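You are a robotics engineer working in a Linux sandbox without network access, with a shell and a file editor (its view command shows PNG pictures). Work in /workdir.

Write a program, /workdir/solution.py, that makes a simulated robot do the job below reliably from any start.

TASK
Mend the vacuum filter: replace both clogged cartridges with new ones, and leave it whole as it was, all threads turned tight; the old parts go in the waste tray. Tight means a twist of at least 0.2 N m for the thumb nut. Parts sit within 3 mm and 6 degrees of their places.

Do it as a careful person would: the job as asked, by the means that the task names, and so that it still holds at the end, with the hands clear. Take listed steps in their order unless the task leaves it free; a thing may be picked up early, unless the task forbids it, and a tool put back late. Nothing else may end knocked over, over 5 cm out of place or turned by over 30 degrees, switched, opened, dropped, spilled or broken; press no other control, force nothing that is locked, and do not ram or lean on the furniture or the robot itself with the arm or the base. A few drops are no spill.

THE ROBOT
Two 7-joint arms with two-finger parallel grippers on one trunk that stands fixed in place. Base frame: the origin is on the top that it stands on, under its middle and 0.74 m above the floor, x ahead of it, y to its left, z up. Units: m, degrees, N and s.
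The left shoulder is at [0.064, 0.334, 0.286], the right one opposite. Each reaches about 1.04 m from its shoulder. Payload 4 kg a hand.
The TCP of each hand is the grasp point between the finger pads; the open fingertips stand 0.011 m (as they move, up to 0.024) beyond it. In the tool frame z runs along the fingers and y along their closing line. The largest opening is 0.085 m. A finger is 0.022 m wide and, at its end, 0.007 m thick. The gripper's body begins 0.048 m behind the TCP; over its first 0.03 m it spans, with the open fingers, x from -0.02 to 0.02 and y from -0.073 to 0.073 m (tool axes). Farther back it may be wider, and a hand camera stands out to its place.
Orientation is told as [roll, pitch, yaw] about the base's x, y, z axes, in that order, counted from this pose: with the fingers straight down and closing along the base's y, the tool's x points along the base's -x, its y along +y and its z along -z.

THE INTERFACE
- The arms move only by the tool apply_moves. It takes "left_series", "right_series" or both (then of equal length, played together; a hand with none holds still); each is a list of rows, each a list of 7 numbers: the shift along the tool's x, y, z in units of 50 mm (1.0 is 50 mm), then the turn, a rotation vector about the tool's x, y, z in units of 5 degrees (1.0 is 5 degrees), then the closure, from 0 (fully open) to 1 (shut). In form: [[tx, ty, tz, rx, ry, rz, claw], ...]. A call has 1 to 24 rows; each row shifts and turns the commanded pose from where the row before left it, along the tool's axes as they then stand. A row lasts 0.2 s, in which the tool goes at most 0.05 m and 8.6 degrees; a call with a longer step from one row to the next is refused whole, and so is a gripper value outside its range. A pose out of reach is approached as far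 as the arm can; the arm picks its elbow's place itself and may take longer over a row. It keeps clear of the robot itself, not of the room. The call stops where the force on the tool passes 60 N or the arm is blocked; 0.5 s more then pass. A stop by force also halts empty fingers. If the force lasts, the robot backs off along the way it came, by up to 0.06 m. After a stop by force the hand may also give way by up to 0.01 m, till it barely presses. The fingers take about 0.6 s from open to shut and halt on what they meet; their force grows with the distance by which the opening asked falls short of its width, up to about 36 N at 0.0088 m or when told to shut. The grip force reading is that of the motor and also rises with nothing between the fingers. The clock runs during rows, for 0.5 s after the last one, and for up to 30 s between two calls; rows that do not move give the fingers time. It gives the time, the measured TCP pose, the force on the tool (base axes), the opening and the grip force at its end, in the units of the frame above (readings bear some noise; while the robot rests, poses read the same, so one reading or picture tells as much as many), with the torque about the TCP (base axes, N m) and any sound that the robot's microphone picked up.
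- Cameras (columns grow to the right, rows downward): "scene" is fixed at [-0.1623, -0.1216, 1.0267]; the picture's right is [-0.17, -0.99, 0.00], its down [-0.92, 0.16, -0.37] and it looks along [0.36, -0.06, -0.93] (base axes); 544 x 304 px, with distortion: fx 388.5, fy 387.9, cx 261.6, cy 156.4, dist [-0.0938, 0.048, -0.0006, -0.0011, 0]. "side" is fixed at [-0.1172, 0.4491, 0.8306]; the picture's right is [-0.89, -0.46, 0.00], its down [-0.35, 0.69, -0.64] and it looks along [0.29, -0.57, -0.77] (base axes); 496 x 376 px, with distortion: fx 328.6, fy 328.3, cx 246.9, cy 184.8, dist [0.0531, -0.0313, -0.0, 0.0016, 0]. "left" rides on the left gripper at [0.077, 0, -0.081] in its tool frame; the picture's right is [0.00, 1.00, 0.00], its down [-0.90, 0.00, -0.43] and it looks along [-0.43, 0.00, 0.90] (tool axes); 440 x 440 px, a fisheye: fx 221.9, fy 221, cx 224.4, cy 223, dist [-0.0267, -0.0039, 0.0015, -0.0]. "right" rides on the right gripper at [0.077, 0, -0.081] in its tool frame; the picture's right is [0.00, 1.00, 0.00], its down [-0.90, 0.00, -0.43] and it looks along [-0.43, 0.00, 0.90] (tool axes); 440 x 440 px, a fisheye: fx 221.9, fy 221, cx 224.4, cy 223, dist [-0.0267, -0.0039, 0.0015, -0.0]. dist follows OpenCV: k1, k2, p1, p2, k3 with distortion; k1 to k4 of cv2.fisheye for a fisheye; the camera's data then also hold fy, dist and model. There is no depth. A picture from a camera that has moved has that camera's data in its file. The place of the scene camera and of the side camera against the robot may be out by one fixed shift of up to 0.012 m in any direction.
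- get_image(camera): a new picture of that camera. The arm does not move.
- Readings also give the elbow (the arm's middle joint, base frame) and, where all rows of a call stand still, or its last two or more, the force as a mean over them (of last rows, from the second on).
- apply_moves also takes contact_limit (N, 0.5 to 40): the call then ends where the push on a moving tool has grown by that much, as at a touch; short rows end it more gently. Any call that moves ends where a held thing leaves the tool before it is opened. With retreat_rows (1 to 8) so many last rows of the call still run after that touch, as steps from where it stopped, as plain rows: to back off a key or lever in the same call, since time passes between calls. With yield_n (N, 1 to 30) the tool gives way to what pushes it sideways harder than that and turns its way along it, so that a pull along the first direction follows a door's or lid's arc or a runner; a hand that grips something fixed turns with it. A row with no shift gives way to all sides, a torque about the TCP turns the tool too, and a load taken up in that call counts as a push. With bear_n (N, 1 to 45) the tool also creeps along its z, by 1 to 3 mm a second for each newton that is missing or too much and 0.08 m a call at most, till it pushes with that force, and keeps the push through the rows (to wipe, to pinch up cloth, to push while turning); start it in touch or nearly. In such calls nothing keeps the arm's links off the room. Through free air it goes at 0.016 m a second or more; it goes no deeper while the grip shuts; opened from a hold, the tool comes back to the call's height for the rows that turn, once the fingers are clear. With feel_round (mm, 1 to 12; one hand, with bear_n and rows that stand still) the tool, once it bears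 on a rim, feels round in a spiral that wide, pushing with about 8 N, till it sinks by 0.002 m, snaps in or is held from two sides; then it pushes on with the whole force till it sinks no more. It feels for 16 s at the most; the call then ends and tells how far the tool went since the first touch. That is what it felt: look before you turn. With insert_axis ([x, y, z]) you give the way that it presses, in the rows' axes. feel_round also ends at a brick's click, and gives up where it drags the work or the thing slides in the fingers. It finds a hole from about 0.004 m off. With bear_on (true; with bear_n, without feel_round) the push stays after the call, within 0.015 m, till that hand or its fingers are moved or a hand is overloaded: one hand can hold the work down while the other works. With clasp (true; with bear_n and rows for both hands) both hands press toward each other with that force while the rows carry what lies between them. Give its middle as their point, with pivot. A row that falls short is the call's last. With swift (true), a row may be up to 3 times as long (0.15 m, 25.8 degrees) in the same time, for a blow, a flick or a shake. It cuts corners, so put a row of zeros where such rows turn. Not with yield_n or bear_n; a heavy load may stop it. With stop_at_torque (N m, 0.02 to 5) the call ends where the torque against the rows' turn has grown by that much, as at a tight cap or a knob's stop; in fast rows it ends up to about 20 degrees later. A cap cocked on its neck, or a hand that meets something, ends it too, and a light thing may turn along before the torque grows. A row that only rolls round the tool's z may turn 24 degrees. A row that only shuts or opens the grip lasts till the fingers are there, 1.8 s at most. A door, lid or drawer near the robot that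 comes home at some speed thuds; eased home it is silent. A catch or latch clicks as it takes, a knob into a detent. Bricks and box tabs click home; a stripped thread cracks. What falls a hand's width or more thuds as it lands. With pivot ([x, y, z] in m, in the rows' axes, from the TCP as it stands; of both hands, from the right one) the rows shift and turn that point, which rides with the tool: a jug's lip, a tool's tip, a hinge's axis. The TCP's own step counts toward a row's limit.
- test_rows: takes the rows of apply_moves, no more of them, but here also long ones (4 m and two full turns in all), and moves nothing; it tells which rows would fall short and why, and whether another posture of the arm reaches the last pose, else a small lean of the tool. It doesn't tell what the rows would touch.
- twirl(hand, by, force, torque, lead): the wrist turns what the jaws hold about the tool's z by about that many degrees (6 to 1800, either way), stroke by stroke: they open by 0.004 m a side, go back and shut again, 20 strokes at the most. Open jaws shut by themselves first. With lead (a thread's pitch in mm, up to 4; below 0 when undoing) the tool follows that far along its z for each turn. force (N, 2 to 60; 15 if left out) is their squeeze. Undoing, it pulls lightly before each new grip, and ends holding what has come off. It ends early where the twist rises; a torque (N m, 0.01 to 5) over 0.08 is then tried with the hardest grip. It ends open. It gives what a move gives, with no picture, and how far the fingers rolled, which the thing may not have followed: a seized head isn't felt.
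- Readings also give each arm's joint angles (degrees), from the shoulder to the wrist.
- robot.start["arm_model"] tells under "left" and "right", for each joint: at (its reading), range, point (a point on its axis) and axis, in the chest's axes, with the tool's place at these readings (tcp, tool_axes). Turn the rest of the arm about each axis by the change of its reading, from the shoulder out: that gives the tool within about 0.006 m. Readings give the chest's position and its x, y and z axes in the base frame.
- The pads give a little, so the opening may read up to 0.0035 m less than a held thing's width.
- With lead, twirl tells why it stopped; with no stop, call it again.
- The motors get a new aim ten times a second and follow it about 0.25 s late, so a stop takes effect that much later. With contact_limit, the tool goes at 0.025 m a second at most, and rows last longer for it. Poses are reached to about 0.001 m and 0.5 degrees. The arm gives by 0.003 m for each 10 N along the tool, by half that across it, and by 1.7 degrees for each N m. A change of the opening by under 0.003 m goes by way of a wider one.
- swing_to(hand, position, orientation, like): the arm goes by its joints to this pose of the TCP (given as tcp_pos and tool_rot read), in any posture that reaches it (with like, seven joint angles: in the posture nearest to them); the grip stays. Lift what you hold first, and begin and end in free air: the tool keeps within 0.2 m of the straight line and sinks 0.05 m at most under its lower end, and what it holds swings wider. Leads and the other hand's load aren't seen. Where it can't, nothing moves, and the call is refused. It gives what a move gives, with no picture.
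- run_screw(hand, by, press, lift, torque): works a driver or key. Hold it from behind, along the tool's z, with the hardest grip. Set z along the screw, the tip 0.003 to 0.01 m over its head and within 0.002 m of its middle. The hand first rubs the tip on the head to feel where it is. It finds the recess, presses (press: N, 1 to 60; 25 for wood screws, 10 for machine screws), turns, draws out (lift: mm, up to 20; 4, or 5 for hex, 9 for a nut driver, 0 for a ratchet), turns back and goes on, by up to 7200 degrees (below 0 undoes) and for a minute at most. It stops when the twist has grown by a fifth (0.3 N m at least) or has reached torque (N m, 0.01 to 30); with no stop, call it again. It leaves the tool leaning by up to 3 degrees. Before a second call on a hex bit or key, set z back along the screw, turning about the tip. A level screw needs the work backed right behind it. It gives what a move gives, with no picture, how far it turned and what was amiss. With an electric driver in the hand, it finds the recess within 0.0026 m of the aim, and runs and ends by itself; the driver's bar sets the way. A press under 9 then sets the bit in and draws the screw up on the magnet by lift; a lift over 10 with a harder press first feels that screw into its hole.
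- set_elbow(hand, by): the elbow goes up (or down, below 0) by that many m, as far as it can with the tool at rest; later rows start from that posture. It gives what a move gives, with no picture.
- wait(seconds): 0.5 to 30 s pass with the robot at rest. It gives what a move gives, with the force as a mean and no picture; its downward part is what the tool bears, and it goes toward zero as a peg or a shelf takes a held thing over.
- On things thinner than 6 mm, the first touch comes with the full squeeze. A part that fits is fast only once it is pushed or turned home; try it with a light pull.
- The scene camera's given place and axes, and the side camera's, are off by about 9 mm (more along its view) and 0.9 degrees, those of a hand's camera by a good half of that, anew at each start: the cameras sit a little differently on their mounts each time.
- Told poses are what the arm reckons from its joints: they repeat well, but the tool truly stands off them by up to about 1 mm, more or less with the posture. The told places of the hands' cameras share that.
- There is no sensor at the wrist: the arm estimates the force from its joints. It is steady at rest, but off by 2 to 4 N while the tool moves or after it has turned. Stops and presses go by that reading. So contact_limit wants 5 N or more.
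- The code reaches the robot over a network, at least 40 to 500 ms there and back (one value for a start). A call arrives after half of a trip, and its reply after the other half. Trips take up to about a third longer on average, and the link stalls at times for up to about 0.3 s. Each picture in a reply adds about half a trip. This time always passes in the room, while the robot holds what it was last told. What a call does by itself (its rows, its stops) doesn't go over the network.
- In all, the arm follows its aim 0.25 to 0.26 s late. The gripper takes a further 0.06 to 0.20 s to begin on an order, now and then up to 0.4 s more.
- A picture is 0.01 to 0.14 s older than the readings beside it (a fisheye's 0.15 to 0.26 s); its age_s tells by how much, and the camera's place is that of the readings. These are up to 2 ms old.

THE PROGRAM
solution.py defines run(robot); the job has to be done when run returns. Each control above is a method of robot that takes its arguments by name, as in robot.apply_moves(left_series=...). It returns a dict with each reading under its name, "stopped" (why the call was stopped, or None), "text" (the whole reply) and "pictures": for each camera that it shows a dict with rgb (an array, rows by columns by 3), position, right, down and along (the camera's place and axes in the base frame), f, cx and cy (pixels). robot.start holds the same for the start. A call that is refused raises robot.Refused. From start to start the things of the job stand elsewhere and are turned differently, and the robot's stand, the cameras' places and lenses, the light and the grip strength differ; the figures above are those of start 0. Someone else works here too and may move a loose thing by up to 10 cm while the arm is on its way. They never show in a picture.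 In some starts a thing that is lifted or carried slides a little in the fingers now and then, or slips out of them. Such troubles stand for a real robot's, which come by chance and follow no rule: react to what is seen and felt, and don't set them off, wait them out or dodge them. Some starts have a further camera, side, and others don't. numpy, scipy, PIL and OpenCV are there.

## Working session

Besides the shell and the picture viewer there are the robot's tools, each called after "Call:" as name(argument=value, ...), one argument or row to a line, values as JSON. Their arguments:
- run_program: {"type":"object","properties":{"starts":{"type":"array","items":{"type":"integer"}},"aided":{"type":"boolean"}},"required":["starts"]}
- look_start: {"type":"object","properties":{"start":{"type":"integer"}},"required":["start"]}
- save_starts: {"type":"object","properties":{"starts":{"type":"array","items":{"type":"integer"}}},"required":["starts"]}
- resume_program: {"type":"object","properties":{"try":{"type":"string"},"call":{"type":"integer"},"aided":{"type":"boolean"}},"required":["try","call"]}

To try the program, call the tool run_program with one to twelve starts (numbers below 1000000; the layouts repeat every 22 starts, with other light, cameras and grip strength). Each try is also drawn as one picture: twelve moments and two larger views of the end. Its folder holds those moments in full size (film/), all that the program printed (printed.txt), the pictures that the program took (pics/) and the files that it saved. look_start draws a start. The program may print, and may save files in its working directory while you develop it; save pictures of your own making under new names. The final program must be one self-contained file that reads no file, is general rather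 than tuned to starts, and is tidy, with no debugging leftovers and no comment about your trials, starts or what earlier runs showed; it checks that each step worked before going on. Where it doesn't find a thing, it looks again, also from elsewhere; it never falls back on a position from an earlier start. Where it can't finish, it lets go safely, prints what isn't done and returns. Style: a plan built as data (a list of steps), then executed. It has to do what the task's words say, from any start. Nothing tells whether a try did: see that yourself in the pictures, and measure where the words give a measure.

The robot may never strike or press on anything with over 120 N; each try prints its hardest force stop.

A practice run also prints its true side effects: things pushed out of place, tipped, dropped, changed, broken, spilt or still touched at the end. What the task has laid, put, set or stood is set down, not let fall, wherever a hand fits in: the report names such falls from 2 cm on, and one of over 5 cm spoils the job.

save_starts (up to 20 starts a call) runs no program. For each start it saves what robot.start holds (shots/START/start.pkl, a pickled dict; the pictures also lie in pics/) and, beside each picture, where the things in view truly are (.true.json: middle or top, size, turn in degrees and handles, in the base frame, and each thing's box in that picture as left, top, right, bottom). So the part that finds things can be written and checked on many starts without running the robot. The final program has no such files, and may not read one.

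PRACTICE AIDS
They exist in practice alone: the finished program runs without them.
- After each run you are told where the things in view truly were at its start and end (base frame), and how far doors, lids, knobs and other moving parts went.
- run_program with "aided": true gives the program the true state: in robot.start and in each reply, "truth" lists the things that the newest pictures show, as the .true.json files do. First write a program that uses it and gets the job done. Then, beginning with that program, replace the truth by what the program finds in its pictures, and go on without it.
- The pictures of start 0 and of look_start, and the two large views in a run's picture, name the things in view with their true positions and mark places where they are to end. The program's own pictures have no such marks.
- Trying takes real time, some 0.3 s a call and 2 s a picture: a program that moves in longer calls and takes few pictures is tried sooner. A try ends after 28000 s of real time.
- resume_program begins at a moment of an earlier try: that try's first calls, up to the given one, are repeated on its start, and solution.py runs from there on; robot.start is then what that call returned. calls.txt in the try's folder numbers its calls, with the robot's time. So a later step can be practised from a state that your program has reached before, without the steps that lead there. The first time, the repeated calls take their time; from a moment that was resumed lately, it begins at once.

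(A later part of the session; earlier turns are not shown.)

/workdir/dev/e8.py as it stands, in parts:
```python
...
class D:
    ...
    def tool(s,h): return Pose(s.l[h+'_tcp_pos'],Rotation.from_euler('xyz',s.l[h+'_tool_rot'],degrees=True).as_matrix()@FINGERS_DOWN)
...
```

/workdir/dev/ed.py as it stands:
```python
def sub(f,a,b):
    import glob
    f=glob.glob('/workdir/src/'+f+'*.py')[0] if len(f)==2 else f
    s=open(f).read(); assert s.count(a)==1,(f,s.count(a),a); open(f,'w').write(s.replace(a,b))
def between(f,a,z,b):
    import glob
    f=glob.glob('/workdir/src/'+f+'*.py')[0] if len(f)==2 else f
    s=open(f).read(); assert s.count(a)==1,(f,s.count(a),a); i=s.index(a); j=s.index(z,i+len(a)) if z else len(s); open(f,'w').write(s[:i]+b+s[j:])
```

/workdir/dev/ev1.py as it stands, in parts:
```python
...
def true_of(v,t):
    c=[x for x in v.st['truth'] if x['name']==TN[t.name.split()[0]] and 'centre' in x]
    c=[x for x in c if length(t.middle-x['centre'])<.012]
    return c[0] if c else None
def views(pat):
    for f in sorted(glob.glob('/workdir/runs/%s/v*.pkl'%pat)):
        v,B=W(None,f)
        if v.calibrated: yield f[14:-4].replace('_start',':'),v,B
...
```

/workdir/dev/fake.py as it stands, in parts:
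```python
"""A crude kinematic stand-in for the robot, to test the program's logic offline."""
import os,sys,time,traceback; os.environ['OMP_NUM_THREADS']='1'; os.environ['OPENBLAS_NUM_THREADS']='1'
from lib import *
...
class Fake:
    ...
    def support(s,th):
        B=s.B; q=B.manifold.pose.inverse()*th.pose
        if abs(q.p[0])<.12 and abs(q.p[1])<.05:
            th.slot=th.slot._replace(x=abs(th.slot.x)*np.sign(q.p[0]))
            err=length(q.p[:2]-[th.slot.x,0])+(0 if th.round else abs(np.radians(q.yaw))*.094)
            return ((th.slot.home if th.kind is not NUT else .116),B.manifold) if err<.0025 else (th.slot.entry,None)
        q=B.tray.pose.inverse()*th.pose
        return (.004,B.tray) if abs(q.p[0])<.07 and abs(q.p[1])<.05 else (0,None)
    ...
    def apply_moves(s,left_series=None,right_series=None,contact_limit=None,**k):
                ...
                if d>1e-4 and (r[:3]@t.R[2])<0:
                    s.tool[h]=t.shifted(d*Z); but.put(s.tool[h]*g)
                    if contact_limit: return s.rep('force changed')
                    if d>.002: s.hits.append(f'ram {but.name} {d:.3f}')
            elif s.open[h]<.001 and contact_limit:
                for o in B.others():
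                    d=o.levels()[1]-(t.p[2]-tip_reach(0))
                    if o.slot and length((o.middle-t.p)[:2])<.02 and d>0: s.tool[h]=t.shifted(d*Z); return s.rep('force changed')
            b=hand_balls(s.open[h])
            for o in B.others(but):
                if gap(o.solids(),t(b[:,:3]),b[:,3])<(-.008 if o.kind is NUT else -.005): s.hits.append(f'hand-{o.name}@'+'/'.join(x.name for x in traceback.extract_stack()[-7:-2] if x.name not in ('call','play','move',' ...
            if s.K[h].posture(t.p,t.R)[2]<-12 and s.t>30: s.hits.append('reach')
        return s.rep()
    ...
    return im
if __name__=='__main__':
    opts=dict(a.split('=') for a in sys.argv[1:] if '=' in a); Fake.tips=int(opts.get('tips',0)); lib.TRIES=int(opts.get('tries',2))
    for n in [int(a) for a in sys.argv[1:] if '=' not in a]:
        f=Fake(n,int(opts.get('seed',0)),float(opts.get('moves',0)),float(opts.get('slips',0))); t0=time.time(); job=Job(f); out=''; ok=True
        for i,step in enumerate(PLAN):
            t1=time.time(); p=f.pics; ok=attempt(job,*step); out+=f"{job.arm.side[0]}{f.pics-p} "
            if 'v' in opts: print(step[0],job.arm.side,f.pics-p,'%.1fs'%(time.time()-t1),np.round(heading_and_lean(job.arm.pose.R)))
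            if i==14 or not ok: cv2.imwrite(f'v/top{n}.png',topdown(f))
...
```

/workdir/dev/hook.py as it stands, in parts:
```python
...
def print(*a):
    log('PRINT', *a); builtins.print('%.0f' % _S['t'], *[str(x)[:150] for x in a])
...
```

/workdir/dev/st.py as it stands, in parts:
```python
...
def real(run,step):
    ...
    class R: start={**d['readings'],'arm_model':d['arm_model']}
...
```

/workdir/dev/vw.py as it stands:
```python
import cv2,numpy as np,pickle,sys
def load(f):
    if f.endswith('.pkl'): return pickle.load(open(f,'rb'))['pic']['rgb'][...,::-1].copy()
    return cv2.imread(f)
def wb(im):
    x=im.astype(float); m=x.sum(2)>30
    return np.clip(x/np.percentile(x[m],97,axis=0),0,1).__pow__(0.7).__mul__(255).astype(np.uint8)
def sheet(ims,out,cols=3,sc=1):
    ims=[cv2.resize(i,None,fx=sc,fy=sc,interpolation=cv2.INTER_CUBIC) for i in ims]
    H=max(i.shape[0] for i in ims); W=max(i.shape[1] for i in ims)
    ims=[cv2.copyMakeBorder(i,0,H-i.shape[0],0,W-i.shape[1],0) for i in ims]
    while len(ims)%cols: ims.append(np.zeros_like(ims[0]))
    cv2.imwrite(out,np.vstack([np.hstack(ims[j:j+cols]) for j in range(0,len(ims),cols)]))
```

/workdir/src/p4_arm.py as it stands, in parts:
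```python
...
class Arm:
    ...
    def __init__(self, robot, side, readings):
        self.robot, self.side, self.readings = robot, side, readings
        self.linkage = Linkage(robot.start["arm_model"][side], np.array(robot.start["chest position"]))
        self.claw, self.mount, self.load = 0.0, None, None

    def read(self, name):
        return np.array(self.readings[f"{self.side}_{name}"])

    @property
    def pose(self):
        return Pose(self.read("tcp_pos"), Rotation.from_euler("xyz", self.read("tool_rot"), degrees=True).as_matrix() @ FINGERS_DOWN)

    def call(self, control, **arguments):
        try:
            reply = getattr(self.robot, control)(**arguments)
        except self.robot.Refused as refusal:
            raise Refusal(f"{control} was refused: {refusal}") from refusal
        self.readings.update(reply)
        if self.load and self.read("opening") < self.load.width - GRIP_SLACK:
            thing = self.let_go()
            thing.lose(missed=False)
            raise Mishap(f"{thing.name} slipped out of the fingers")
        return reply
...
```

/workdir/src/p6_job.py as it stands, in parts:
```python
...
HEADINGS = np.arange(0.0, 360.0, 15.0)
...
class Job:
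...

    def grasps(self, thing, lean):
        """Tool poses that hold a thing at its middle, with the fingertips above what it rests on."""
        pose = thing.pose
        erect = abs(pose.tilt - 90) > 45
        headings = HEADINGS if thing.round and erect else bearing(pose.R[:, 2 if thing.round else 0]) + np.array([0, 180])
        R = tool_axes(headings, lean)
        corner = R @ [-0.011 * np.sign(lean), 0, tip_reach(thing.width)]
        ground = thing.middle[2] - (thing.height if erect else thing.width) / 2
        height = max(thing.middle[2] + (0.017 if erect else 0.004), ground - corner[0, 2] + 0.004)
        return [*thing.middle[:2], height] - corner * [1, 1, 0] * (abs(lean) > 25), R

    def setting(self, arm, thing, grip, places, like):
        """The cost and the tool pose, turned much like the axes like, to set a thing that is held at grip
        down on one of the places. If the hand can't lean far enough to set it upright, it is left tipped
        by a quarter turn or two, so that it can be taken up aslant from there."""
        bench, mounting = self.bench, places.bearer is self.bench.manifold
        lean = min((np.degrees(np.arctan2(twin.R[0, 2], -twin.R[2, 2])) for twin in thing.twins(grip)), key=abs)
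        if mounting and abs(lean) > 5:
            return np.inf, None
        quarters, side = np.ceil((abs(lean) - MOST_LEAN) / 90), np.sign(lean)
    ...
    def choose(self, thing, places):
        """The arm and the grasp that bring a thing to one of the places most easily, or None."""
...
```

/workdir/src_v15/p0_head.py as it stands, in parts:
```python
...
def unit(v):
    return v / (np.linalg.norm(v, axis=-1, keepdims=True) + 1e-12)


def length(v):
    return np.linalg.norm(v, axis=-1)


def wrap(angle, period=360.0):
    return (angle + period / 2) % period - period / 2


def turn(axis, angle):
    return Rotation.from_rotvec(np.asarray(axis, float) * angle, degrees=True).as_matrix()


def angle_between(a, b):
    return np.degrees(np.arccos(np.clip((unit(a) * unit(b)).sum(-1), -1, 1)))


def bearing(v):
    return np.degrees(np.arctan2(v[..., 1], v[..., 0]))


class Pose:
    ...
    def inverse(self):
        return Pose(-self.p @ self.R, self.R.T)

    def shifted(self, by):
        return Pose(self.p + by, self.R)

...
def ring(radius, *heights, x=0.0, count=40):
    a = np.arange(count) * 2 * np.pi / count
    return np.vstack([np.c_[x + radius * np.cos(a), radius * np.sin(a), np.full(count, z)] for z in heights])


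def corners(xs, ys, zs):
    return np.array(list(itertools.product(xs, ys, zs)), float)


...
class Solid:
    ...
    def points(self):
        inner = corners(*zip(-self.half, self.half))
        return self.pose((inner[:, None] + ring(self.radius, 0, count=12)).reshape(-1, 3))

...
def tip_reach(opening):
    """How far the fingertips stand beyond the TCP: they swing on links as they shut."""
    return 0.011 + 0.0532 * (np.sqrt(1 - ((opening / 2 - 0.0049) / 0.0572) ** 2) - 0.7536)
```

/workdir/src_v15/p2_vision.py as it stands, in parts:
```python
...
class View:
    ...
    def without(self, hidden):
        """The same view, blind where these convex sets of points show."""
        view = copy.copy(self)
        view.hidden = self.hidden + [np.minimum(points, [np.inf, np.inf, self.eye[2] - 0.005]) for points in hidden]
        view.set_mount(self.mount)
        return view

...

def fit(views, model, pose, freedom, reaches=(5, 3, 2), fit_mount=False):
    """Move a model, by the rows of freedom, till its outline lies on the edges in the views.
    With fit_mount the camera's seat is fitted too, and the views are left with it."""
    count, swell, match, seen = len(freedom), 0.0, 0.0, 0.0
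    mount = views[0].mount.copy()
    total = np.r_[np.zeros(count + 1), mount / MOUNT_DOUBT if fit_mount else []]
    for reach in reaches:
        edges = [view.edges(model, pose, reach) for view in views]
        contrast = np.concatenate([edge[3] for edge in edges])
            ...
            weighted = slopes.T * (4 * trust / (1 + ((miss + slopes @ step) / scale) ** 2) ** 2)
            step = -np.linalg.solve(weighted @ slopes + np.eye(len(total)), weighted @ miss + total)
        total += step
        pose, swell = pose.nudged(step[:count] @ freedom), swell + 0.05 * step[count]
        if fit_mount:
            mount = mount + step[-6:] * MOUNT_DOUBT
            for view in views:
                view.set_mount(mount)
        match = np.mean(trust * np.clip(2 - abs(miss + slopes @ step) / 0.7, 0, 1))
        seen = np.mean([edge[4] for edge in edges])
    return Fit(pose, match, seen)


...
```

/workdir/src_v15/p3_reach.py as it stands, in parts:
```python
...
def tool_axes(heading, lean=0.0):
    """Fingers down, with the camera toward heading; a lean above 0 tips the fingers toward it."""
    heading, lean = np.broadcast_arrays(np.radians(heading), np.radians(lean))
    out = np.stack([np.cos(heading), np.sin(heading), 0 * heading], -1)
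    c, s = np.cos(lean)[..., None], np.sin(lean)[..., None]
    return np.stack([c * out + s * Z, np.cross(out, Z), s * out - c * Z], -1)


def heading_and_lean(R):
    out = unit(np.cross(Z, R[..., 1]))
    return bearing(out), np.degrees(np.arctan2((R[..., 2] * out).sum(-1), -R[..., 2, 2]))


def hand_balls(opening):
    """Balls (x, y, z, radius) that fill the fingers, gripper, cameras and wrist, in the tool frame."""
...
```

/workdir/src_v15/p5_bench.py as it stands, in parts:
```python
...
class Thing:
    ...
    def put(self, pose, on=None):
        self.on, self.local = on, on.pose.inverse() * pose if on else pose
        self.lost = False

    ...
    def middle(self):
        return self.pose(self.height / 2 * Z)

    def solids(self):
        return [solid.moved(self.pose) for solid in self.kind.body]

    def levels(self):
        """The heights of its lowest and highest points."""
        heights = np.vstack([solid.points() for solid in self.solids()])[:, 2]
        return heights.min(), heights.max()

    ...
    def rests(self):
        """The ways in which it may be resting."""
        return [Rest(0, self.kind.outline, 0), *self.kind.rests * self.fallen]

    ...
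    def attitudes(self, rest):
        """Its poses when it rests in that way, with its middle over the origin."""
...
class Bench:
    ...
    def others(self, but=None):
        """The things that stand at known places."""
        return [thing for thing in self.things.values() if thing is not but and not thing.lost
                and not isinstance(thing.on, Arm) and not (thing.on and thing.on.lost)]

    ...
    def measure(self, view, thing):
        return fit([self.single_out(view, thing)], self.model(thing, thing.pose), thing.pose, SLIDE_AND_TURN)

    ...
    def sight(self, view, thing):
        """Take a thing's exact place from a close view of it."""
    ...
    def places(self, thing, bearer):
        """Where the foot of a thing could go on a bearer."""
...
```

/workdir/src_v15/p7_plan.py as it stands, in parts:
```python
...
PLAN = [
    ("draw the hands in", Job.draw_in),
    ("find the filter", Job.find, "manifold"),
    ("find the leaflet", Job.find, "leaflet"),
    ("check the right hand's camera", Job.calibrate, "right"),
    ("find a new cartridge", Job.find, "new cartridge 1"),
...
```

```bash
grep -v 'slid\|slipped out\|has been moved' /tmp/all1.txt | sed 's/ r0 r1 r0 r3.*sim/ sim/' | cut -c1-150
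```

```text
 1    [dropped nut 1 [ 0.08  -0.125  0.014] 90 ]
 1 unscrew the first thumb nut: the fingers did not find nut 1
 6 unscrew the first thumb nut: no hand could get at nut 1
 1 0 FAIL sim 469 cpu 113 ['twirl air']
 1    [moved nut 1 [-0.075 -0.025  0.   ] ]
 1    [moved manifold [-0.015 -0.037  0.   ] ]
 1 1 OK sim 1364 cpu 86 []
 1    [dropped nut 2 [0.233 0.169 0.009] 0 ]
 1    [moved manifold [-0.007  0.035  0.   ] ]
 1    [moved bowl 2 [0.023 0.063 0.   ] ]
 1    [dropped old cartridge 1 [0.229 0.134 0.028] 0 ]
 1    [dropped bowl 2 [0.216 0.091 0.034] 180 ]
 1    [moved nut 1 [0.006 0.052 0.   ] ]
 1    [moved manifold [ 0.029 -0.003  0.   ] ]
 1 2 OK sim 1964 cpu 119 ['hand-bowl 2@take/reach/feel_down/line', 'hand-bowl 2@take/reach/settle/line', 'hand-leaflet@take/reach/feel_down/line', 'ha
 1    [dropped yoke [0.101 0.144 0.006] 0 ]
 1    [dropped bowl 2 [ 0.207 -0.175  0.034] 0 ]
 1 3 OK sim 1407 cpu 65 []
 1    [moved new cartridge 2 [0.001 0.047 0.   ] ]
 1    [moved nut 1 [-0.088  0.025  0.   ] ]
 1 4 OK sim 1435 cpu 74 []
 1 5 OK sim 1510 cpu 56 []
 1    [moved manifold [-0.039  0.088  0.   ] ]
 1 check the left hand's camera: the views of the filter do not agree
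 1    [moved manifold [-0.035  0.061  0.   ] ]
 1    [moved manifold [-0.026 -0.006  0.   ] ]
 1    [dropped new cartridge 1 [0.105 0.194 0.028] 180 ]
 1 fit the second new cartridge: the fingers did not find new cartridge 2
 1    [moved bowl 1 [ 0.039 -0.049  0.   ] ]
 1    [moved manifold [ 0.017 -0.014  0.   ] ]
 1    [dropped new cartridge 1 [0.021 0.238 0.019] 90 ]
 1    [dropped bowl 1 [0.239 0.013 0.028] 90 ]
 1    [moved bowl 1 [-0.026  0.034  0.   ] ]
 1    [dropped bowl 1 [0.239 0.059 0.034] 0 ]
 1    [moved manifold [ 0.039 -0.05   0.   ] ]
 1    [moved nut 1 [0.026 0.073 0.   ] ]
 1    [moved tray [0.055 0.031 0.   ] ]
 1 6 OK sim 1798 cpu 127 []
 1    [dropped nut 1 [ 0.105 -0.222  0.009] 0 ]
 1 unscrew the first thumb nut: the fingers did not find nut 1
 1    [dropped yoke [0.394 0.356 0.006] 0 ]
 1    [dropped old cartridge 2 [0.214 0.254 0.028] 0 ]
 1    [moved tray [-0.015  0.019  0.   ] ]
 1 put the yoke back: yoke did not go home
 1    [dropped yoke [0.22  0.04  0.006] 0 ]
 6 put the yoke back: no hand could get at yoke
 1 7 FAIL sim 1335 cpu 120 ['twirl air']
 1    [moved manifold [ 0.039 -0.012  0.   ] ]
 1 check the right hand's camera: the views of the filter do not agree
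 1    [moved nut 2 [-0.014 -0.024  0.   ] ]
 1    [dropped new cartridge 2 [ 0.073 -0.172  0.028] 0 ]
 1    [dropped nut 1 [ 0.294 -0.149  0.009] 180 ]
 1 8 OK r0 r1 r0 r7 r0 r0 r0 l3 l4 l4 l5 l4 r4 r4 r4 l4 l7 l4 r4 l4 l8 l5 l2 l2 l1  sim 1368 cpu 107 []
 1    [moved nut 2 [-0.008 -0.032  0.   ] ]
 1    [moved nut 2 [ 0.041 -0.033  0.   ] ]
 1 9 OK sim 1331 cpu 73 []
 1    [dropped nut 1 [ 0.203 -0.273  0.009] 0 ]
 1    [moved manifold [-0.045 -0.032  0.   ] ]
 1    [moved bowl 2 [-0.038  0.018  0.   ] ]
 1 10 OK sim 1447 cpu 70 []
 1    [moved nut 2 [ 0.003 -0.02   0.   ] ]
 1 20 OK sim 1531 cpu 155 []
 1    [moved manifold [ 0.002 -0.043  0.   ] ]
 1 unscrew the first thumb nut: the fingers did not find nut 1
 2 unscrew the first thumb nut: nut 1 is not where it was
 4 unscrew the first thumb nut: no hand could get at nut 1
 1 21 FAIL sim 201 cpu 76 ['hand-manifold@take/reach/settle/line', 'hand-nut 1@look_over/travel/rise/line', 'hand-nut 1@take/reach/settle/line', 'hand
 1    [moved nut 2 [-0.055 -0.029  0.   ] ]
 1    [moved new cartridge 2 [0.036 0.007 0.   ] ]
 1    [moved manifold [-0.046  0.008  0.   ] ]
 1 11 OK sim 1336 cpu 54 []
 1    [moved bowl 1 [-0.034 -0.017  0.   ] ]
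 1    [moved manifold [-0.033 -0.018  0.   ] ]
 1    [dropped bowl 2 [0.258 0.286 0.034] 180 ]
 1    [dropped yoke [ 0.114 -0.179  0.006] 0 ]
 1 put the yoke back: the fingers did not find yoke
 6 put the yoke back: yoke did not go home
 1 12 FAIL sim 1429 cpu 129 ['hand-bowl 2@take/reach/feel_down/line']
 1    [dropped bowl 1 [0.255 0.172 0.028] 90 ]
 1    [dropped bowl 1 [ 0.346 -0.22   0.034] 0 ]
 1    [moved bowl 1 [-0.029 -0.019  0.   ] ]
 1    [moved nut 1 [ 0.022 -0.072  0.   ] ]
 1 13 OK sim 1445 cpu 84 []
 1    [moved bowl 1 [0.047 0.044 0.   ] ]
 1    [moved nut 1 [-0.008  0.036  0.   ] ]
 1    [dropped yoke [ 0.219 -0.153  0.006] 0 ]
 1 put the yoke back: the fingers did not find yoke
 1    [dropped yoke [ 0.231 -0.063  0.006] 0 ]
 2 put the yoke back: no hand could get at yoke
 1 14 OK sim 1588 cpu 81 []
 1    [moved manifold [-0.069 -0.022  0.   ] ]
 1    [moved nut 2 [0.025 0.021 0.   ] ]
 1    [dropped bowl 1 [0.116 0.179 0.034] 0 ]
 1 15 OK sim 1348 cpu 66 []
 1    [moved new cartridge 1 [ 0.05  -0.014  0.   ] ]
 1    [moved tray [ 0.028 -0.008  0.   ] ]
 1    [dropped nut 2 [0.087 0.058 0.009] 0 ]
 1 unscrew the second thumb nut: the fingers did not find nut 2
 1    [moved tray [-0.008 -0.057  0.   ] ]
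 1    [dropped bowl 1 [0.008 0.095 0.034] 180 ]
 1    [dropped bowl 1 [ 0.071 -0.08   0.028] 90 ]
 1    [dropped bowl 2 [0.332 0.117 0.034] 180 ]
 1 lift off the second bowl: bowl 2 does not get to the bench
 1 lift off the second bowl: bowl 2 does not get to the bench
 1    [dropped bowl 2 [0.204 0.323 0.034] 0 ]
 1    [dropped bowl 2 [0.193 0.453 0.028] 90 ]
 1    [moved bowl 2 [0.016 0.013 0.   ] ]
 1    [dropped nut 1 [ 0.196 -0.232  0.009] 0 ]
 1 screw the first thumb nut on: the fingers did not find nut 1
 1 16 OK sim 2196 cpu 396 ['twirl air']
 1    [dropped yoke [0.094 0.165 0.006] 0 ]
 1    [dropped old cartridge 2 [0.138 0.093 0.019] 90 ]
 1 put the second clogged cartridge in the tray: the fingers did not find old cartridge 2
 1    [dropped old cartridge 2 [0.44  0.216 0.028] 180 ]
 1    [moved nut 2 [ 0.046 -0.001  0.   ] ]
 1    [dropped nut 1 [ 0.255 -0.08   0.014] 90 ]
 1 screw the first thumb nut on: the fingers did not find nut 1
 1 screw the first thumb nut on: no hand could get at nut 1
 3 screw the first thumb nut on: nut 1 does not get to the manifold
 1    [dropped nut 1 [ 0.08  -0.242  0.009] 180 ]
 1 17 FAIL sim 1716 cpu 266 ['twirl air']
 1    [dropped new cartridge 2 [-0.027 -0.169  0.028] 0 ]
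 1    [moved manifold [-0.006  0.077  0.   ] ]
 1 put the yoke back: manifold is not where it was
 1 screw the second thumb nut on: nut 2 does not get to the manifold
 1    [dropped nut 2 [0.268 0.26  0.009] 0 ]
 2 screw the second thumb nut on: nut 2 does not get to the manifold
 1    [moved manifold [ 0.008 -0.099  0.   ] ]
 1 18 OK sim 2033 cpu 165 []
 1    [dropped new cartridge 2 [ 0.288 -0.299  0.019] 90 ]
 1    [moved nut 1 [0.071 0.046 0.   ] ]
 1    [dropped new cartridge 2 [0.141 0.289 0.019] 90 ]
 1 fit the second new cartridge: the fingers did not find new cartridge 2
 4 fit the second new cartridge: no hand could get at new cartridge 2
 1 19 FAIL sim 942 cpu 65 []
```

```bash
cd /workdir/dev && python3 - <<'E'
from ed import *
sub('fake.py',"abs(np.radians(q.yaw))","abs(np.radians(wrap(q.yaw,180)))")
sub('fake.py',"            b=hand_balls(s.open[h])\n","""            elif s.open[h]<.001:
                for o in B.others():
                    if o.slot and not o.on and length((o.middle-t.p)[:2])<.02 and o.levels()[1]-(t.p[2]-tip_reach(0))>0: o.put(o.pose.shifted(t.R@r[:3]*[.05,.05,0]))
            b=hand_balls(s.open[h])
""")
sub('fake.py',"        for i,step in enumerate(PLAN):\n","        for i,step in enumerate(PLAN):\n            DBG[0]=f if i==int(opts.get('dbg',-1)) else None\n")
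sub('fake.py',"if __name__=='__main__':\n","""DBG=[None]
def trace():
    def where(th):
        t=min((o for o in DBG[0].B.things.values() if o.kind is th.kind),key=lambda o:length(o.middle-th.middle))
        return f"{th.name} {th.middle.round(3)} tilt {th.pose.tilt:.0f} | true {t.middle.round(3)} {t.pose.tilt:.0f} ax {angle_between(t.pose.R[:,2],th.pose.R[:,2]):.0f}"
    def wrapm(cls,name,post):
        f=getattr(cls,name)
        def g(s,*a,**k):
            r=f(s,*a,**k)
            if DBG[0] and post(s,a,r): print('      ',name,post(s,a,r))
            return r
        setattr(cls,name,g)
    wrapm(Bench,'detect',lambda s,a,r:f"{r} {a[2:]} {where(a[1])}")
    wrapm(Bench,'measure',lambda s,a,r:f"{a[1].name} {r.match:.2f} {r.seen:.2f}" if sys._getframe(2).f_code.co_name=='sight' else None)
    wrapm(Arm,'take_up',lambda s,a,r:f"{s.side} {np.round(heading_and_lean(s.pose.R))} {where(a[0])}")
    wrapm(Arm,'let_go',lambda s,a,r:f"{s.side} {np.round(heading_and_lean(s.pose.R))} {where(r)}")
if __name__=='__main__':
    trace()
""")
E
O="slips=0.015 moves=0.003 tips=1 tries=8 seed=1"; (timeout 570 python3 fake.py 21 $O dbg=8 > /tmp/a.txt 2>&1 ; timeout 400 python3 fake.py 16 $O dbg=12 > /tmp/c.txt 2>&1 ) &  timeout 570 python3 fake.py 17 $O dbg=20 > /tmp/b.txt 2>&1; wait; head -12 /tmp/a.txt | cut -c1-160; echo; tail -n +6 /tmp/b.txt | grep -v measure | head -40 | cut -c1-160; echo;  grep -v 'measure\|detect' /tmp/c.txt | tail -n +9 | head -40 | cut -c1-160
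```

```text
   [moved manifold [ 0.002 -0.043  0.   ] ]
       measure manifold 0.61 0.94
       measure manifold 0.65 0.88
unscrew the first thumb nut: the fingers did not find nut 1
       detect False () nut 1 [0.16  0.017 0.119] tilt 0 | true [ 0.153 -0.035  0.119] 0 ax 0
       detect False () nut 1 [0.16  0.017 0.119] tilt 0 | true [ 0.153 -0.035  0.119] 0 ax 0
       detect True () nut 1 [ 0.188 -0.05   0.009] tilt 180 | true [ 0.153 -0.035  0.119] 0 ax 180
       detect True (0.12, 0.55) nut 1 [0.173 0.001 0.043] tilt 90 | true [ 0.153 -0.035  0.119] 0 ax 90
unscrew the first thumb nut: nut 1 has been moved
       measure nut 1 0.37 1.00
       detect False (0.03,) nut 1 [0.173 0.001 0.043] tilt 90 | true [ 0.153 -0.035  0.119] 0 ax 90
       detect False (0.12,) nut 1 [0.173 0.001 0.043] tilt 90 | true [ 0.153 -0.035  0.119] 0 ax 90

put the second clogged cartridge in the tray: the fingers did not find old cartridge 2
   [dropped old cartridge 2 [0.44  0.216 0.028] 180 ]
put the second clogged cartridge in the tray: old cartridge 2 slipped out of the fingers
   [slid new cartridge 2 ]
   [slid bowl 2 ]
   [moved nut 2 [ 0.046 -0.001  0.   ] ]
put the second bowl back: nut 2 has been moved
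       take_up left [165.   0.] nut 1 [ 0.212 -0.256  0.009] tilt 0 | true [ 0.212 -0.256  0.009] 0 ax 0
   [dropped nut 1 [ 0.255 -0.08   0.014] 90 ]
       let_go left [-90.  -0.] nut 1 [ 0.159 -0.17   0.181] tilt 0 | true [ 0.255 -0.08   0.014] 90 ax 90
screw the first thumb nut on: nut 1 slipped out of the fingers
screw the first thumb nut on: the fingers did not find nut 1
       detect True () nut 1 [ 0.258 -0.076  0.014] tilt 90 | true [ 0.255 -0.08   0.014] 90 ax 176
screw the first thumb nut on: no hand could get at nut 1
       detect True (0.03,) nut 1 [ 0.255 -0.08   0.014] tilt 90 | true [ 0.255 -0.08   0.014] 90 ax 0
screw the first thumb nut on: nut 1 has been moved
       detect True (0.03,) nut 1 [ 0.255 -0.08   0.014] tilt 90 | true [ 0.255 -0.08   0.014] 90 ax 0
       detect True (0.03,) nut 1 [ 0.255 -0.08   0.014] tilt 90 | true [ 0.255 -0.08   0.014] 90 ax 0
       take_up left [57.  0.] nut 1 [ 0.255 -0.08   0.014] tilt 90 | true [ 0.255 -0.08   0.013] 90 ax 0
       let_go left [-33.  -0.] nut 1 [ 0.036 -0.176  0.014] tilt 90 | true [ 0.036 -0.176  0.014] 90 ax 0
       detect True (0.03,) nut 1 [ 0.036 -0.176  0.014] tilt 90 | true [ 0.036 -0.176  0.014] 90 ax 0
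       detect True (0.03,) nut 1 [ 0.036 -0.176  0.014] tilt 90 | true [ 0.036 -0.176  0.014] 90 ax 0
       take_up left [-33.   0.] nut 1 [ 0.036 -0.176  0.014] tilt 90 | true [ 0.036 -0.176  0.013] 90 ax 0
       let_go left [-33.   0.] nut 1 [ 0.036 -0.176  0.014] tilt 90 | true [ 0.036 -0.176  0.014] 90 ax 0
       detect True (0.03,) nut 1 [ 0.036 -0.176  0.014] tilt 90 | true [ 0.036 -0.176  0.014] 90 ax 0
       detect True (0.03,) nut 1 [ 0.036 -0.176  0.014] tilt 90 | true [ 0.036 -0.176  0.014] 90 ax 0
       take_up left [-33.   0.] nut 1 [ 0.036 -0.176  0.014] tilt 90 | true [ 0.036 -0.176  0.014] 90 ax 0
       let_go left [-33.   0.] nut 1 [ 0.036 -0.176  0.014] tilt 90 | true [ 0.036 -0.176  0.014] 90 ax 0
       detect True (0.03,) nut 1 [ 0.036 -0.176  0.014] tilt 90 | true [ 0.036 -0.176  0.014] 90 ax 0
       detect True (0.03,) nut 1 [ 0.036 -0.176  0.014] tilt 90 | true [ 0.036 -0.176  0.014] 90 ax 0
       take_up left [-33.  -0.] nut 1 [ 0.036 -0.176  0.014] tilt 90 | true [ 0.036 -0.176  0.014] 90 ax 0
       let_go left [-33.  -0.] nut 1 [ 0.036 -0.176  0.014] tilt 90 | true [ 0.036 -0.176  0.014] 90 ax 0
       detect True (0.03,) nut 1 [ 0.036 -0.176  0.014] tilt 90 | true [ 0.036 -0.176  0.014] 90 ax 0
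       detect True (0.03,) nut 1 [ 0.036 -0.176  0.014] tilt 90 | true [ 0.036 -0.176  0.014] 90 ax 0
       take_up left [-33.   0.] nut 1 [ 0.036 -0.176  0.014] tilt 90 | true [ 0.036 -0.176  0.014] 90 ax 0
       let_go left [-33.   0.] nut 1 [ 0.036 -0.176  0.014] tilt 90 | true [ 0.036 -0.176  0.014] 90 ax 0
screw the first thumb nut on: nut 1 does not get to the manifold
       detect True (0.03,) nut 1 [ 0.036 -0.176  0.013] tilt 90 | true [ 0.036 -0.176  0.014] 90 ax 0
       detect True (0.03,) nut 1 [ 0.036 -0.176  0.013] tilt 90 | true [ 0.036 -0.176  0.014] 90 ax 0
       take_up left [-33.   0.] nut 1 [ 0.036 -0.176  0.013] tilt 90 | true [ 0.036 -0.176  0.014] 90 ax 0

   [moved tray [-0.008 -0.057  0.   ] ]
lift off the yoke: tray has been moved
   [dropped bowl 1 [0.008 0.095 0.034] 180 ]
lift off the first bowl: bowl 1 slipped out of the fingers
   [slid bowl 1 ]
   [dropped bowl 1 [ 0.071 -0.08   0.028] 90 ]
lift off the first bowl: bowl 1 slipped out of the fingers
       take_up left [150.   0.] bowl 2 [ 0.173 -0.041  0.064] tilt 0 | true [ 0.173 -0.041  0.064] 0 ax 0
   [dropped bowl 2 [0.332 0.117 0.034] 180 ]
       let_go left [97. -0.] bowl 2 [0.336 0.123 0.183] tilt 0 | true [0.332 0.117 0.034] 180 ax 180
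lift off the second bowl: bowl 2 slipped out of the fingers
       take_up right [120.   0.] bowl 2 [0.332 0.117 0.034] tilt 180 | true [0.332 0.117 0.034] 180 ax 0
       let_go right [120.   0.] bowl 2 [0.244 0.304 0.034] tilt 180 | true [0.244 0.304 0.034] 180 ax 0
       take_up right [120.   0.] bowl 2 [0.244 0.304 0.034] tilt 180 | true [0.244 0.304 0.034] 180 ax 0
       let_go right [120.   0.] bowl 2 [0.244 0.304 0.034] tilt 180 | true [0.244 0.304 0.034] 180 ax 0
       take_up right [120.   0.] bowl 2 [0.244 0.304 0.034] tilt 180 | true [0.244 0.304 0.034] 180 ax 0
       let_go right [120.  -0.] bowl 2 [0.244 0.304 0.034] tilt 180 | true [0.244 0.304 0.034] 180 ax 0
       take_up right [120.   0.] bowl 2 [0.244 0.304 0.034] tilt 180 | true [0.244 0.304 0.034] 180 ax 0
       let_go right [120.   0.] bowl 2 [0.244 0.304 0.034] tilt 180 | true [0.244 0.304 0.034] 180 ax 0
       take_up right [120.   0.] bowl 2 [0.244 0.304 0.034] tilt 180 | true [0.244 0.304 0.034] 180 ax 0
       let_go right [120.   0.] bowl 2 [0.244 0.304 0.034] tilt 180 | true [0.244 0.304 0.034] 180 ax 0
lift off the second bowl: bowl 2 does not get to the bench
       take_up right [120.   0.] bowl 2 [0.244 0.304 0.034] tilt 180 | true [0.244 0.304 0.034] 180 ax 0
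   [slid bowl 2 ]
       let_go right [120.   0.] bowl 2 [0.244 0.304 0.037] tilt 180 | true [0.243 0.306 0.034] 179 ax 1
       take_up right [120.   0.] bowl 2 [0.243 0.305 0.034] tilt 180 | true [0.243 0.306 0.034] 179 ax 1
       let_go right [120.  -0.] bowl 2 [0.244 0.304 0.034] tilt 180 | true [0.244 0.304 0.034] 179 ax 1
       take_up right [120.   0.] bowl 2 [0.244 0.304 0.034] tilt 180 | true [0.244 0.304 0.034] 179 ax 1
       let_go right [120.  -0.] bowl 2 [0.244 0.304 0.034] tilt 180 | true [0.244 0.304 0.034] 179 ax 1
       take_up right [120.   0.] bowl 2 [0.244 0.304 0.034] tilt 180 | true [0.244 0.304 0.034] 179 ax 1
       let_go right [120.   0.] bowl 2 [0.244 0.304 0.034] tilt 180 | true [0.244 0.304 0.034] 179 ax 1
       take_up right [120.   0.] bowl 2 [0.244 0.304 0.034] tilt 180 | true [0.244 0.304 0.034] 179 ax 1
       let_go right [120.   0.] bowl 2 [0.244 0.304 0.034] tilt 180 | true [0.244 0.304 0.034] 179 ax 1
lift off the second bowl: bowl 2 does not get to the bench
       take_up right [120.   0.] bowl 2 [0.244 0.304 0.034] tilt 180 | true [0.244 0.304 0.034] 179 ax 1
       let_go right [120.   0.] bowl 2 [0.244 0.304 0.034] tilt 180 | true [0.244 0.304 0.034] 179 ax 1
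       take_up right [120.  -0.] bowl 2 [0.244 0.304 0.034] tilt 180 | true [0.244 0.304 0.034] 179 ax 1
   [slid bowl 2 ]
       let_go right [-150.    0.] bowl 2 [0.26  0.288 0.038] tilt 180 | true [0.259 0.288 0.035] 179 ax 1
       take_up right [-150.    0.] bowl 2 [0.26  0.288 0.034] tilt 180 | true [0.259 0.288 0.035] 179 ax 1
```

```bash
cd /workdir/dev && python3 - <<'E'
from ed import *
between('p6','    def grasps(self','    def setting','''    def grasps(self, thing, lean):
        """Tool poses that hold a thing near its middle. The fingertips stay short of its underside,
        and of its far side, on which it may be stood."""
        erect = abs(thing.pose.tilt - 90) > 45
        headings = HEADINGS if thing.round and erect else bearing(thing.axis) + np.array([0, 180])
        tall, long = (thing.height, thing.width) if erect else (thing.width, thing.height)
        tips = corners((-0.011, 0.011), [0], [tip_reach(thing.width)]) @ tool_axes(0, lean).T
        up = max(0.017 if erect else 0.004, 0.004 - tall / 2 - tips[:, 2].min())
        back = np.sign(lean) * max(0.005 - long / 2 + abs(tips[:, 0]).max(), 0)
        return thing.middle + up * Z - back * tool_axes(headings)[..., 0], tool_axes(headings, lean)

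''')
sub('p5','''    def solids(self):
        return [solid.moved''','''    @property
    def axis(self):
        """The way that it is round about, or else its long side."""
        return self.pose.R[:, 2 if self.round else 0]

    def solids(self):
        return [solid.moved''')
E
cat > t1.py <<'E'
from st import *
job=real('020:23',13); B=job.bench
for name,tilt in (('nut 1',90),('nut 1',180),('bowl 1',90),('bowl 1',180),('new cartridge 1',90)):
    th=B.things[name]; old=th.pose; th.fallen=True
    for xy in ((.28,-.2),(.28,.22)):
        out=[]
        for att in th.attitudes([r for r in th.rests() if r.tilt==tilt][0])[::4]:
            th.put(att.shifted([*xy,0])); pl=B.places(th,None); c=job.choose(th,pl)
            if c:
                cost,g=job.setting(c[0],th,c[1].inverse()*th.pose,pl,c[1].R); out.append(f"{c[0].side[0]}{heading_and_lean(c[1].R)[1]:.0f}>{heading_and_lean(g.R)[1]:.0f}({cost:.0f})")
            else: out.append(None)
        print(name,tilt,xy,*out)
    th.put(old)
E
time python3 t1.py
```

```text
nut 1 90 (0.28, -0.2) l0>-0(17) l0>0(17) l0>0(17) l-30>60(2) l0>-0(17) l0>-0(17)
nut 1 90 (0.28, 0.22) r0>0(19) r10>10(19) None r10>10(18) r10>10(19) None
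nut 1 180 (0.28, -0.2) l50>-40(17)
nut 1 180 (0.28, 0.22) r10>10(33)
bowl 1 90 (0.28, -0.2) l-30>60(1) None r-30>60(5) l-30>60(1) None r-30>60(5)
bowl 1 90 (0.28, 0.22) r0>0(18) None None r0>-0(18) None None
bowl 1 180 (0.28, -0.2) l-50>40(18)
bowl 1 180 (0.28, 0.22) r50>-40(18)
new cartridge 1 90 (0.28, -0.2) l-30>60(2) None r-40>50(4) l-30>60(2) None r-40>50(4)
new cartridge 1 90 (0.28, 0.22) r10>10(19) None None r10>10(19) None None
real	3m18.026s
user	3m17.566s
sys	0m0.044s
```

```bash
cd /workdir/dev && cat lib.py ev1.py | head -70
```

```text
import sys,pickle,glob,os
sys.path.insert(0,'/workdir/dev'); sys.path.insert(0,'/workdir')
from vw import sheet,load
exec(''.join(open(f).read() for f in sorted(glob.glob('/workdir/src/p*.py'))))
def tool_of(st,h): return Pose(st[h+'_tcp_pos'],Rotation.from_euler('xyz',st[h+'_tool_rot'],degrees=True).as_matrix()@FINGERS_DOWN)
def V(f,mount=None,h='right'):
    d=pickle.load(open(glob.glob('/workdir/runs/'+f+'.pkl')[0],'rb')); st=d['st']; h=d.get('h',h)
    v=View(d['pic'],tool_of(st,h),st[h+'_opening'],mount); v.st=st; v.d=d; return v
def overlay(v,items=(),sc=2,reach=2,mask=True):
    im=cv2.resize(v.picture['rgb'][...,::-1],None,fx=sc,fy=sc,interpolation=cv2.INTER_CUBIC)
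    if mask:
        m=cv2.resize(v.clear,None,fx=sc,fy=sc,interpolation=0).astype(np.uint8)
        cv2.drawContours(im,cv2.findContours(m,cv2.RETR_LIST,1)[0],-1,(255,128,0),1)
    for model,pose in items:
        P,px,n,c,_=v.edges(model,pose,reach)
        for q,f,cc in zip(v.project(pose(P)),px,c):
            ok=cc>0.08 and length(q-f)<1.0
            cv2.circle(im,tuple(np.round(((q+.5)*sc-.5)*8).astype(int).tolist()),8,(0,255,0) if ok else (255,0,0),-1,cv2.LINE_AA,3)
    return im[::-1,::-1]
def ps(p): return '(%.4f %.4f %.4f yaw %.2f tilt %.1f)'%(*p.p,p.yaw,p.tilt)
np.set_printoptions(precision=4,suppress=True,linewidth=170)
def T(v,n): return [t for t in v.st['truth'] if n in t['name'] and 'centre' in t]
def crop(v,p,half,size=260,im=None,sc=1):
    u=v.project(np.array(p,float)); r=max(20,int(half/length(np.array(p)-v.eye)*230))
    im=v.picture['rgb'][...,::-1] if im is None else im
    M=np.array([[size/2/r/sc,0,size/2-(u[0]+.5)*size/2/r],[0,size/2/r/sc,size/2-(u[1]+.5)*size/2/r]])
    return cv2.warpAffine(np.ascontiguousarray(im),M,(size,size),flags=cv2.INTER_CUBIC)
class _A(Arm):
    def __init__(s,side,pose): s.side=side; s._p=pose
    pose=property(lambda s:s._p)
_COLS=[rod((.06,s*.334,0),(.06,s*.334,.332),.048) for s in (-1,1)]
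def W(run,n):
    """view n of a run, and the bench as then believed"""
    f=n if isinstance(n,str) else '/workdir/runs/%s/v%03d.pkl'%(run.replace(':','_start'),n)
    d=pickle.load(open(f,'rb')); st=d['st']; h=d['h']
    v=View(d['pic'],tool_of(st,h),st[h+'_opening'],d['mount']); v.st=st; v.d=d
    B=Bench(POST[:3]+_COLS); obj={**B.things,**{s:_A(s,tool_of(st,s)) for s in ('left','right')},None:None}
    for k,x in d['state']['things'].items():
        t=obj[k]; t.on=obj[x['on']]; t.local=x['local'] and Pose(*x['local']); vars(t).update(x['flags'])
    B.wall=d['state']['wall']; return v,B
def label(im,s):
    im=np.ascontiguousarray(im); cv2.putText(im,s,(3,14),0,.45,(255,255,255),1,cv2.LINE_AA); return im
def show(v,B,name,half=.06,size=300,pose=None,reach=2):
    t=B.things[name]; pose=pose or t.pose; im=overlay(B.single_out(v,t),[(B.model(t,pose),pose)],3,reach)[::-1,::-1]
    return crop(v,pose(t.height/2*Z),half,size,im,3)
"""match and error of things on the bench, from their true poses"""
from lib import *
import collections
TN={'manifold':'filter manifold','leaflet':'leaflet','tray':'waste tray','yoke':'filter yoke','nut':'thumb nut','bowl':'filter bowl','old':'clogged cartridge','new':'new cartridge'}
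def true_of(v,t):
    c=[x for x in v.st['truth'] if x['name']==TN[t.name.split()[0]] and 'centre' in x]
    c=[x for x in c if length(t.middle-x['centre'])<.012]
    return c[0] if c else None
def views(pat):
    for f in sorted(glob.glob('/workdir/runs/%s/v*.pkl'%pat)):
        v,B=W(None,f)
        if v.calibrated: yield f[14:-4].replace('_start',':'),v,B
if __name__=='__main__':
    R=collections.defaultdict(list)
    for pat in sys.argv[1:]:
      for f,v,B in views(pat):
        load=[t for t in B.things.values() if isinstance(t.on,Arm)]
        if load: v=v.without([s.points() for s in load[0].solids()])
        for t in B.others():
            d=length(t.middle-v.eye); x=true_of(v,t)
            if (t.on and t.on is not B.tray) or d>.5 or not x: continue
            r=B.measure(v,t)
            if r.seen>.6: R[t.name.split()[0],f.split('/')[0]].append((r.match,1e3*length((r.pose(t.height/2*Z)-x['centre'])[:2]),d,f[-3:]))
    for k,r in sorted(R.items()):
        m,e,d=np.array([x[:3] for x in r]).T
```

```bash
cd /workdir/dev && cat > ev3.py <<'E'
"""pretend that a thing was believed elsewhere: does sight() accept a wrong place?"""
import os; os.environ['OMP_NUM_THREADS']='1'; os.environ['OPENBLAS_NUM_THREADS']='1'
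from ev1 import *
cv2.setNumThreads(1)
rng=np.random.default_rng(0); R=collections.defaultdict(list); G=collections.defaultdict(list)
for f,v,B in views(sys.argv[1]):
    load=[t for t in B.things.values() if isinstance(t.on,Arm)]
    if load: v=v.without([s.points() for s in load[0].solids()])
    for t in B.others():
        d=length((t.middle-v.tool.p)[:2]); x=true_of(v,t)
        if (t.on and t.on is not B.tray) or d>(.1 if not t.slot else .02) or not x: continue
        true=t.pose; r=B.measure(v,t); k=t.name.split()[0]; G[k].append((r.match,r.seen,f))
        for n in range(6 if not t.round else 2):
            a=true.yaw+rng.choice([0,180,0,180,90,270])+rng.normal(0,3)
            t.put(true.shifted(turn(Z,a)@X*rng.uniform(.012,.1))); r=B.measure(v,t)
            if length(r.pose.p-true.p)>.005 and r.seen>.15: R[k].append((r.match,r.seen,f))
        t.put(true)
for k in G:
    g=np.array([x[:2] for x in G[k]]); b=np.array([x[:2] for x in R[k]])
    print(k,len(g),'true match',np.percentile(g[:,0],[0,2,10,50]).round(2),'seen',np.percentile(g[:,1],[0,2,10,50]).round(2),'| false',len(b),np.percentile(b[:,0],[50,90,98,100]).round(2),min(G[k])[2])
E
(python3 ev3.py '020_start2[2-6]' > /tmp/a.txt & python3 ev3.py '020_start[34]*' > /tmp/b.txt; wait); cat /tmp/a.txt /tmp/b.txt
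cp -r ../src /tmp/src_bak
python3 - <<'E'
from ed import *
sub('p2','''        match = np.mean(trust * np.clip(2 - abs(miss + slopes @ step) / 0.7, 0, 1))
''','''        match = weakest_share(trust * np.clip(2 - abs(miss + slopes @ step) / 0.7, 0, 1), slopes[:, :min(count, 2)])
''')
sub('p2','''def fit(views''','''def weakest_share(agreement, slopes):
    """The share of an outline that agrees with the picture, in the direction in which that is least:
    a long thing that has been shifted lengthwise still fits with its sides, but not with its ends."""
    weights = (unit(slopes) @ ring(1, 0, count=18)[:, :slopes.shape[1]].T) ** 2 + 1e-6
    return (agreement @ weights / weights.sum(0)).min()


def fit(views''')
E
(python3 ev3.py '020_start2[2-6]' > /tmp/a.txt & python3 ev3.py '020_start[34]*' > /tmp/b.txt; wait); echo; cat /tmp/a.txt /tmp/b.txt
```

```text
manifold 140 true match [0.73 0.76 0.83 0.94] seen [0.17 0.26 0.47 0.86] | false 815 [0.43 0.67 0.82 0.93] 020:24/v070
nut 24 true match [0.61 0.61 0.63 0.75] seen [1. 1. 1. 1.] | false 44 [0.   0.14 0.26 0.33] 020:26/v065
yoke 12 true match [0.66 0.68 0.76 1.  ] seen [1. 1. 1. 1.] | false 71 [0.59 0.77 0.84 0.85] 020:24/v056
bowl 27 true match [0.57 0.57 0.59 0.67] seen [1. 1. 1. 1.] | false 53 [0.04 0.11 0.16 0.18] 020:22/v054
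tray 16 true match [0.69 0.71 0.8  0.99] seen [0.28 0.3  0.52 0.86] | false 89 [0.33 0.57 0.67 0.77] 020:23/v031
old 8 true match [0.88 0.89 0.93 0.99] seen [1. 1. 1. 1.] | false 15 [0.07 0.22 0.27 0.29] 020:23/v035
new 34 true match [0.65 0.66 0.69 0.79] seen [0.36 0.54 0.7  1.  ] | false 68 [0.06 0.19 0.28 0.33] 020:26/v048
manifold 103 true match [0.69 0.7  0.85 0.95] seen [0.25 0.27 0.59 0.86] | false 599 [0.45 0.7  0.85 0.98] 020:30/v013
nut 19 true match [0.59 0.61 0.65 0.74] seen [1. 1. 1. 1.] | false 34 [0.   0.16 0.2  0.26] 020:42/v073
yoke 9 true match [0.58 0.58 0.61 0.97] seen [1. 1. 1. 1.] | false 54 [0.45 0.77 0.85 0.85] 020:30/v056
bowl 21 true match [0.52 0.57 0.67 0.76] seen [1. 1. 1. 1.] | false 41 [0.05 0.13 0.15 0.19] 020:31/v028
tray 12 true match [0.79 0.8  0.84 0.98] seen [0.48 0.49 0.53 0.71] | false 71 [0.35 0.53 0.59 0.64] 020:30/v035
old 6 true match [0.9  0.9  0.92 0.99] seen [0.98 0.98 0.99 1.  ] | false 12 [0.09 0.15 0.18 0.19] 020:30/v031
new 21 true match [0.63 0.64 0.68 0.81] seen [0.72 0.76 0.82 1.  ] | false 39 [0.07 0.16 0.25 0.35] 020:42/v040

manifold 140 true match [0.49 0.61 0.73 0.87] seen [0.17 0.26 0.47 0.86] | false 815 [0.07 0.18 0.32 0.82] 020:24/v017
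nut 24 true match [0.56 0.56 0.59 0.66] seen [1. 1. 1. 1.] | false 44 [0.   0.05 0.2  0.28] 020:22/v016
yoke 12 true match [0.52 0.52 0.53 0.99] seen [1. 1. 1. 1.] | false 71 [0.05 0.13 0.21 0.36] 020:24/v056
bowl 27 true match [0.52 0.52 0.54 0.6 ] seen [1. 1. 1. 1.] | false 53 [0.01 0.04 0.09 0.09] 020:22/v024
tray 16 true match [0.5  0.52 0.64 0.99] seen [0.28 0.3  0.52 0.86] | false 89 [0.04 0.15 0.37 0.58] 020:23/v031
old 8 true match [0.77 0.8  0.89 0.99] seen [1. 1. 1. 1.] | false 15 [0.03 0.14 0.15 0.16] 020:23/v035
new 34 true match [0.5  0.53 0.63 0.71] seen [0.36 0.54 0.7  1.  ] | false 68 [0.01 0.12 0.2  0.28] 020:22/v046
manifold 103 true match [0.63 0.65 0.75 0.92] seen [0.25 0.27 0.59 0.86] | false 599 [0.1  0.22 0.35 0.5 ] 020:31/v073
nut 19 true match [0.49 0.51 0.57 0.67] seen [1. 1. 1. 1.] | false 34 [0.   0.1  0.14 0.16] 020:31/v070
yoke 9 true match [0.54 0.54 0.56 0.78] seen [1. 1. 1. 1.] | false 54 [0.06 0.17 0.29 0.47] 020:30/v056
bowl 21 true match [0.48 0.5  0.6  0.66] seen [1. 1. 1. 1.] | false 41 [0.01 0.06 0.1  0.1 ] 020:31/v028
tray 12 true match [0.68 0.68 0.7  0.97] seen [0.48 0.49 0.53 0.71] | false 71 [0.04 0.17 0.32 0.37] 020:30/v035
old 6 true match [0.85 0.85 0.85 0.98] seen [0.98 0.98 0.99 1.  ] | false 12 [0.03 0.1  0.1  0.1 ] 020:30/v031
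new 21 true match [0.58 0.6  0.64 0.72] seen [0.72 0.76 0.82 1.  ] | false 39 [0.02 0.12 0.17 0.25] 020:42/v040
```

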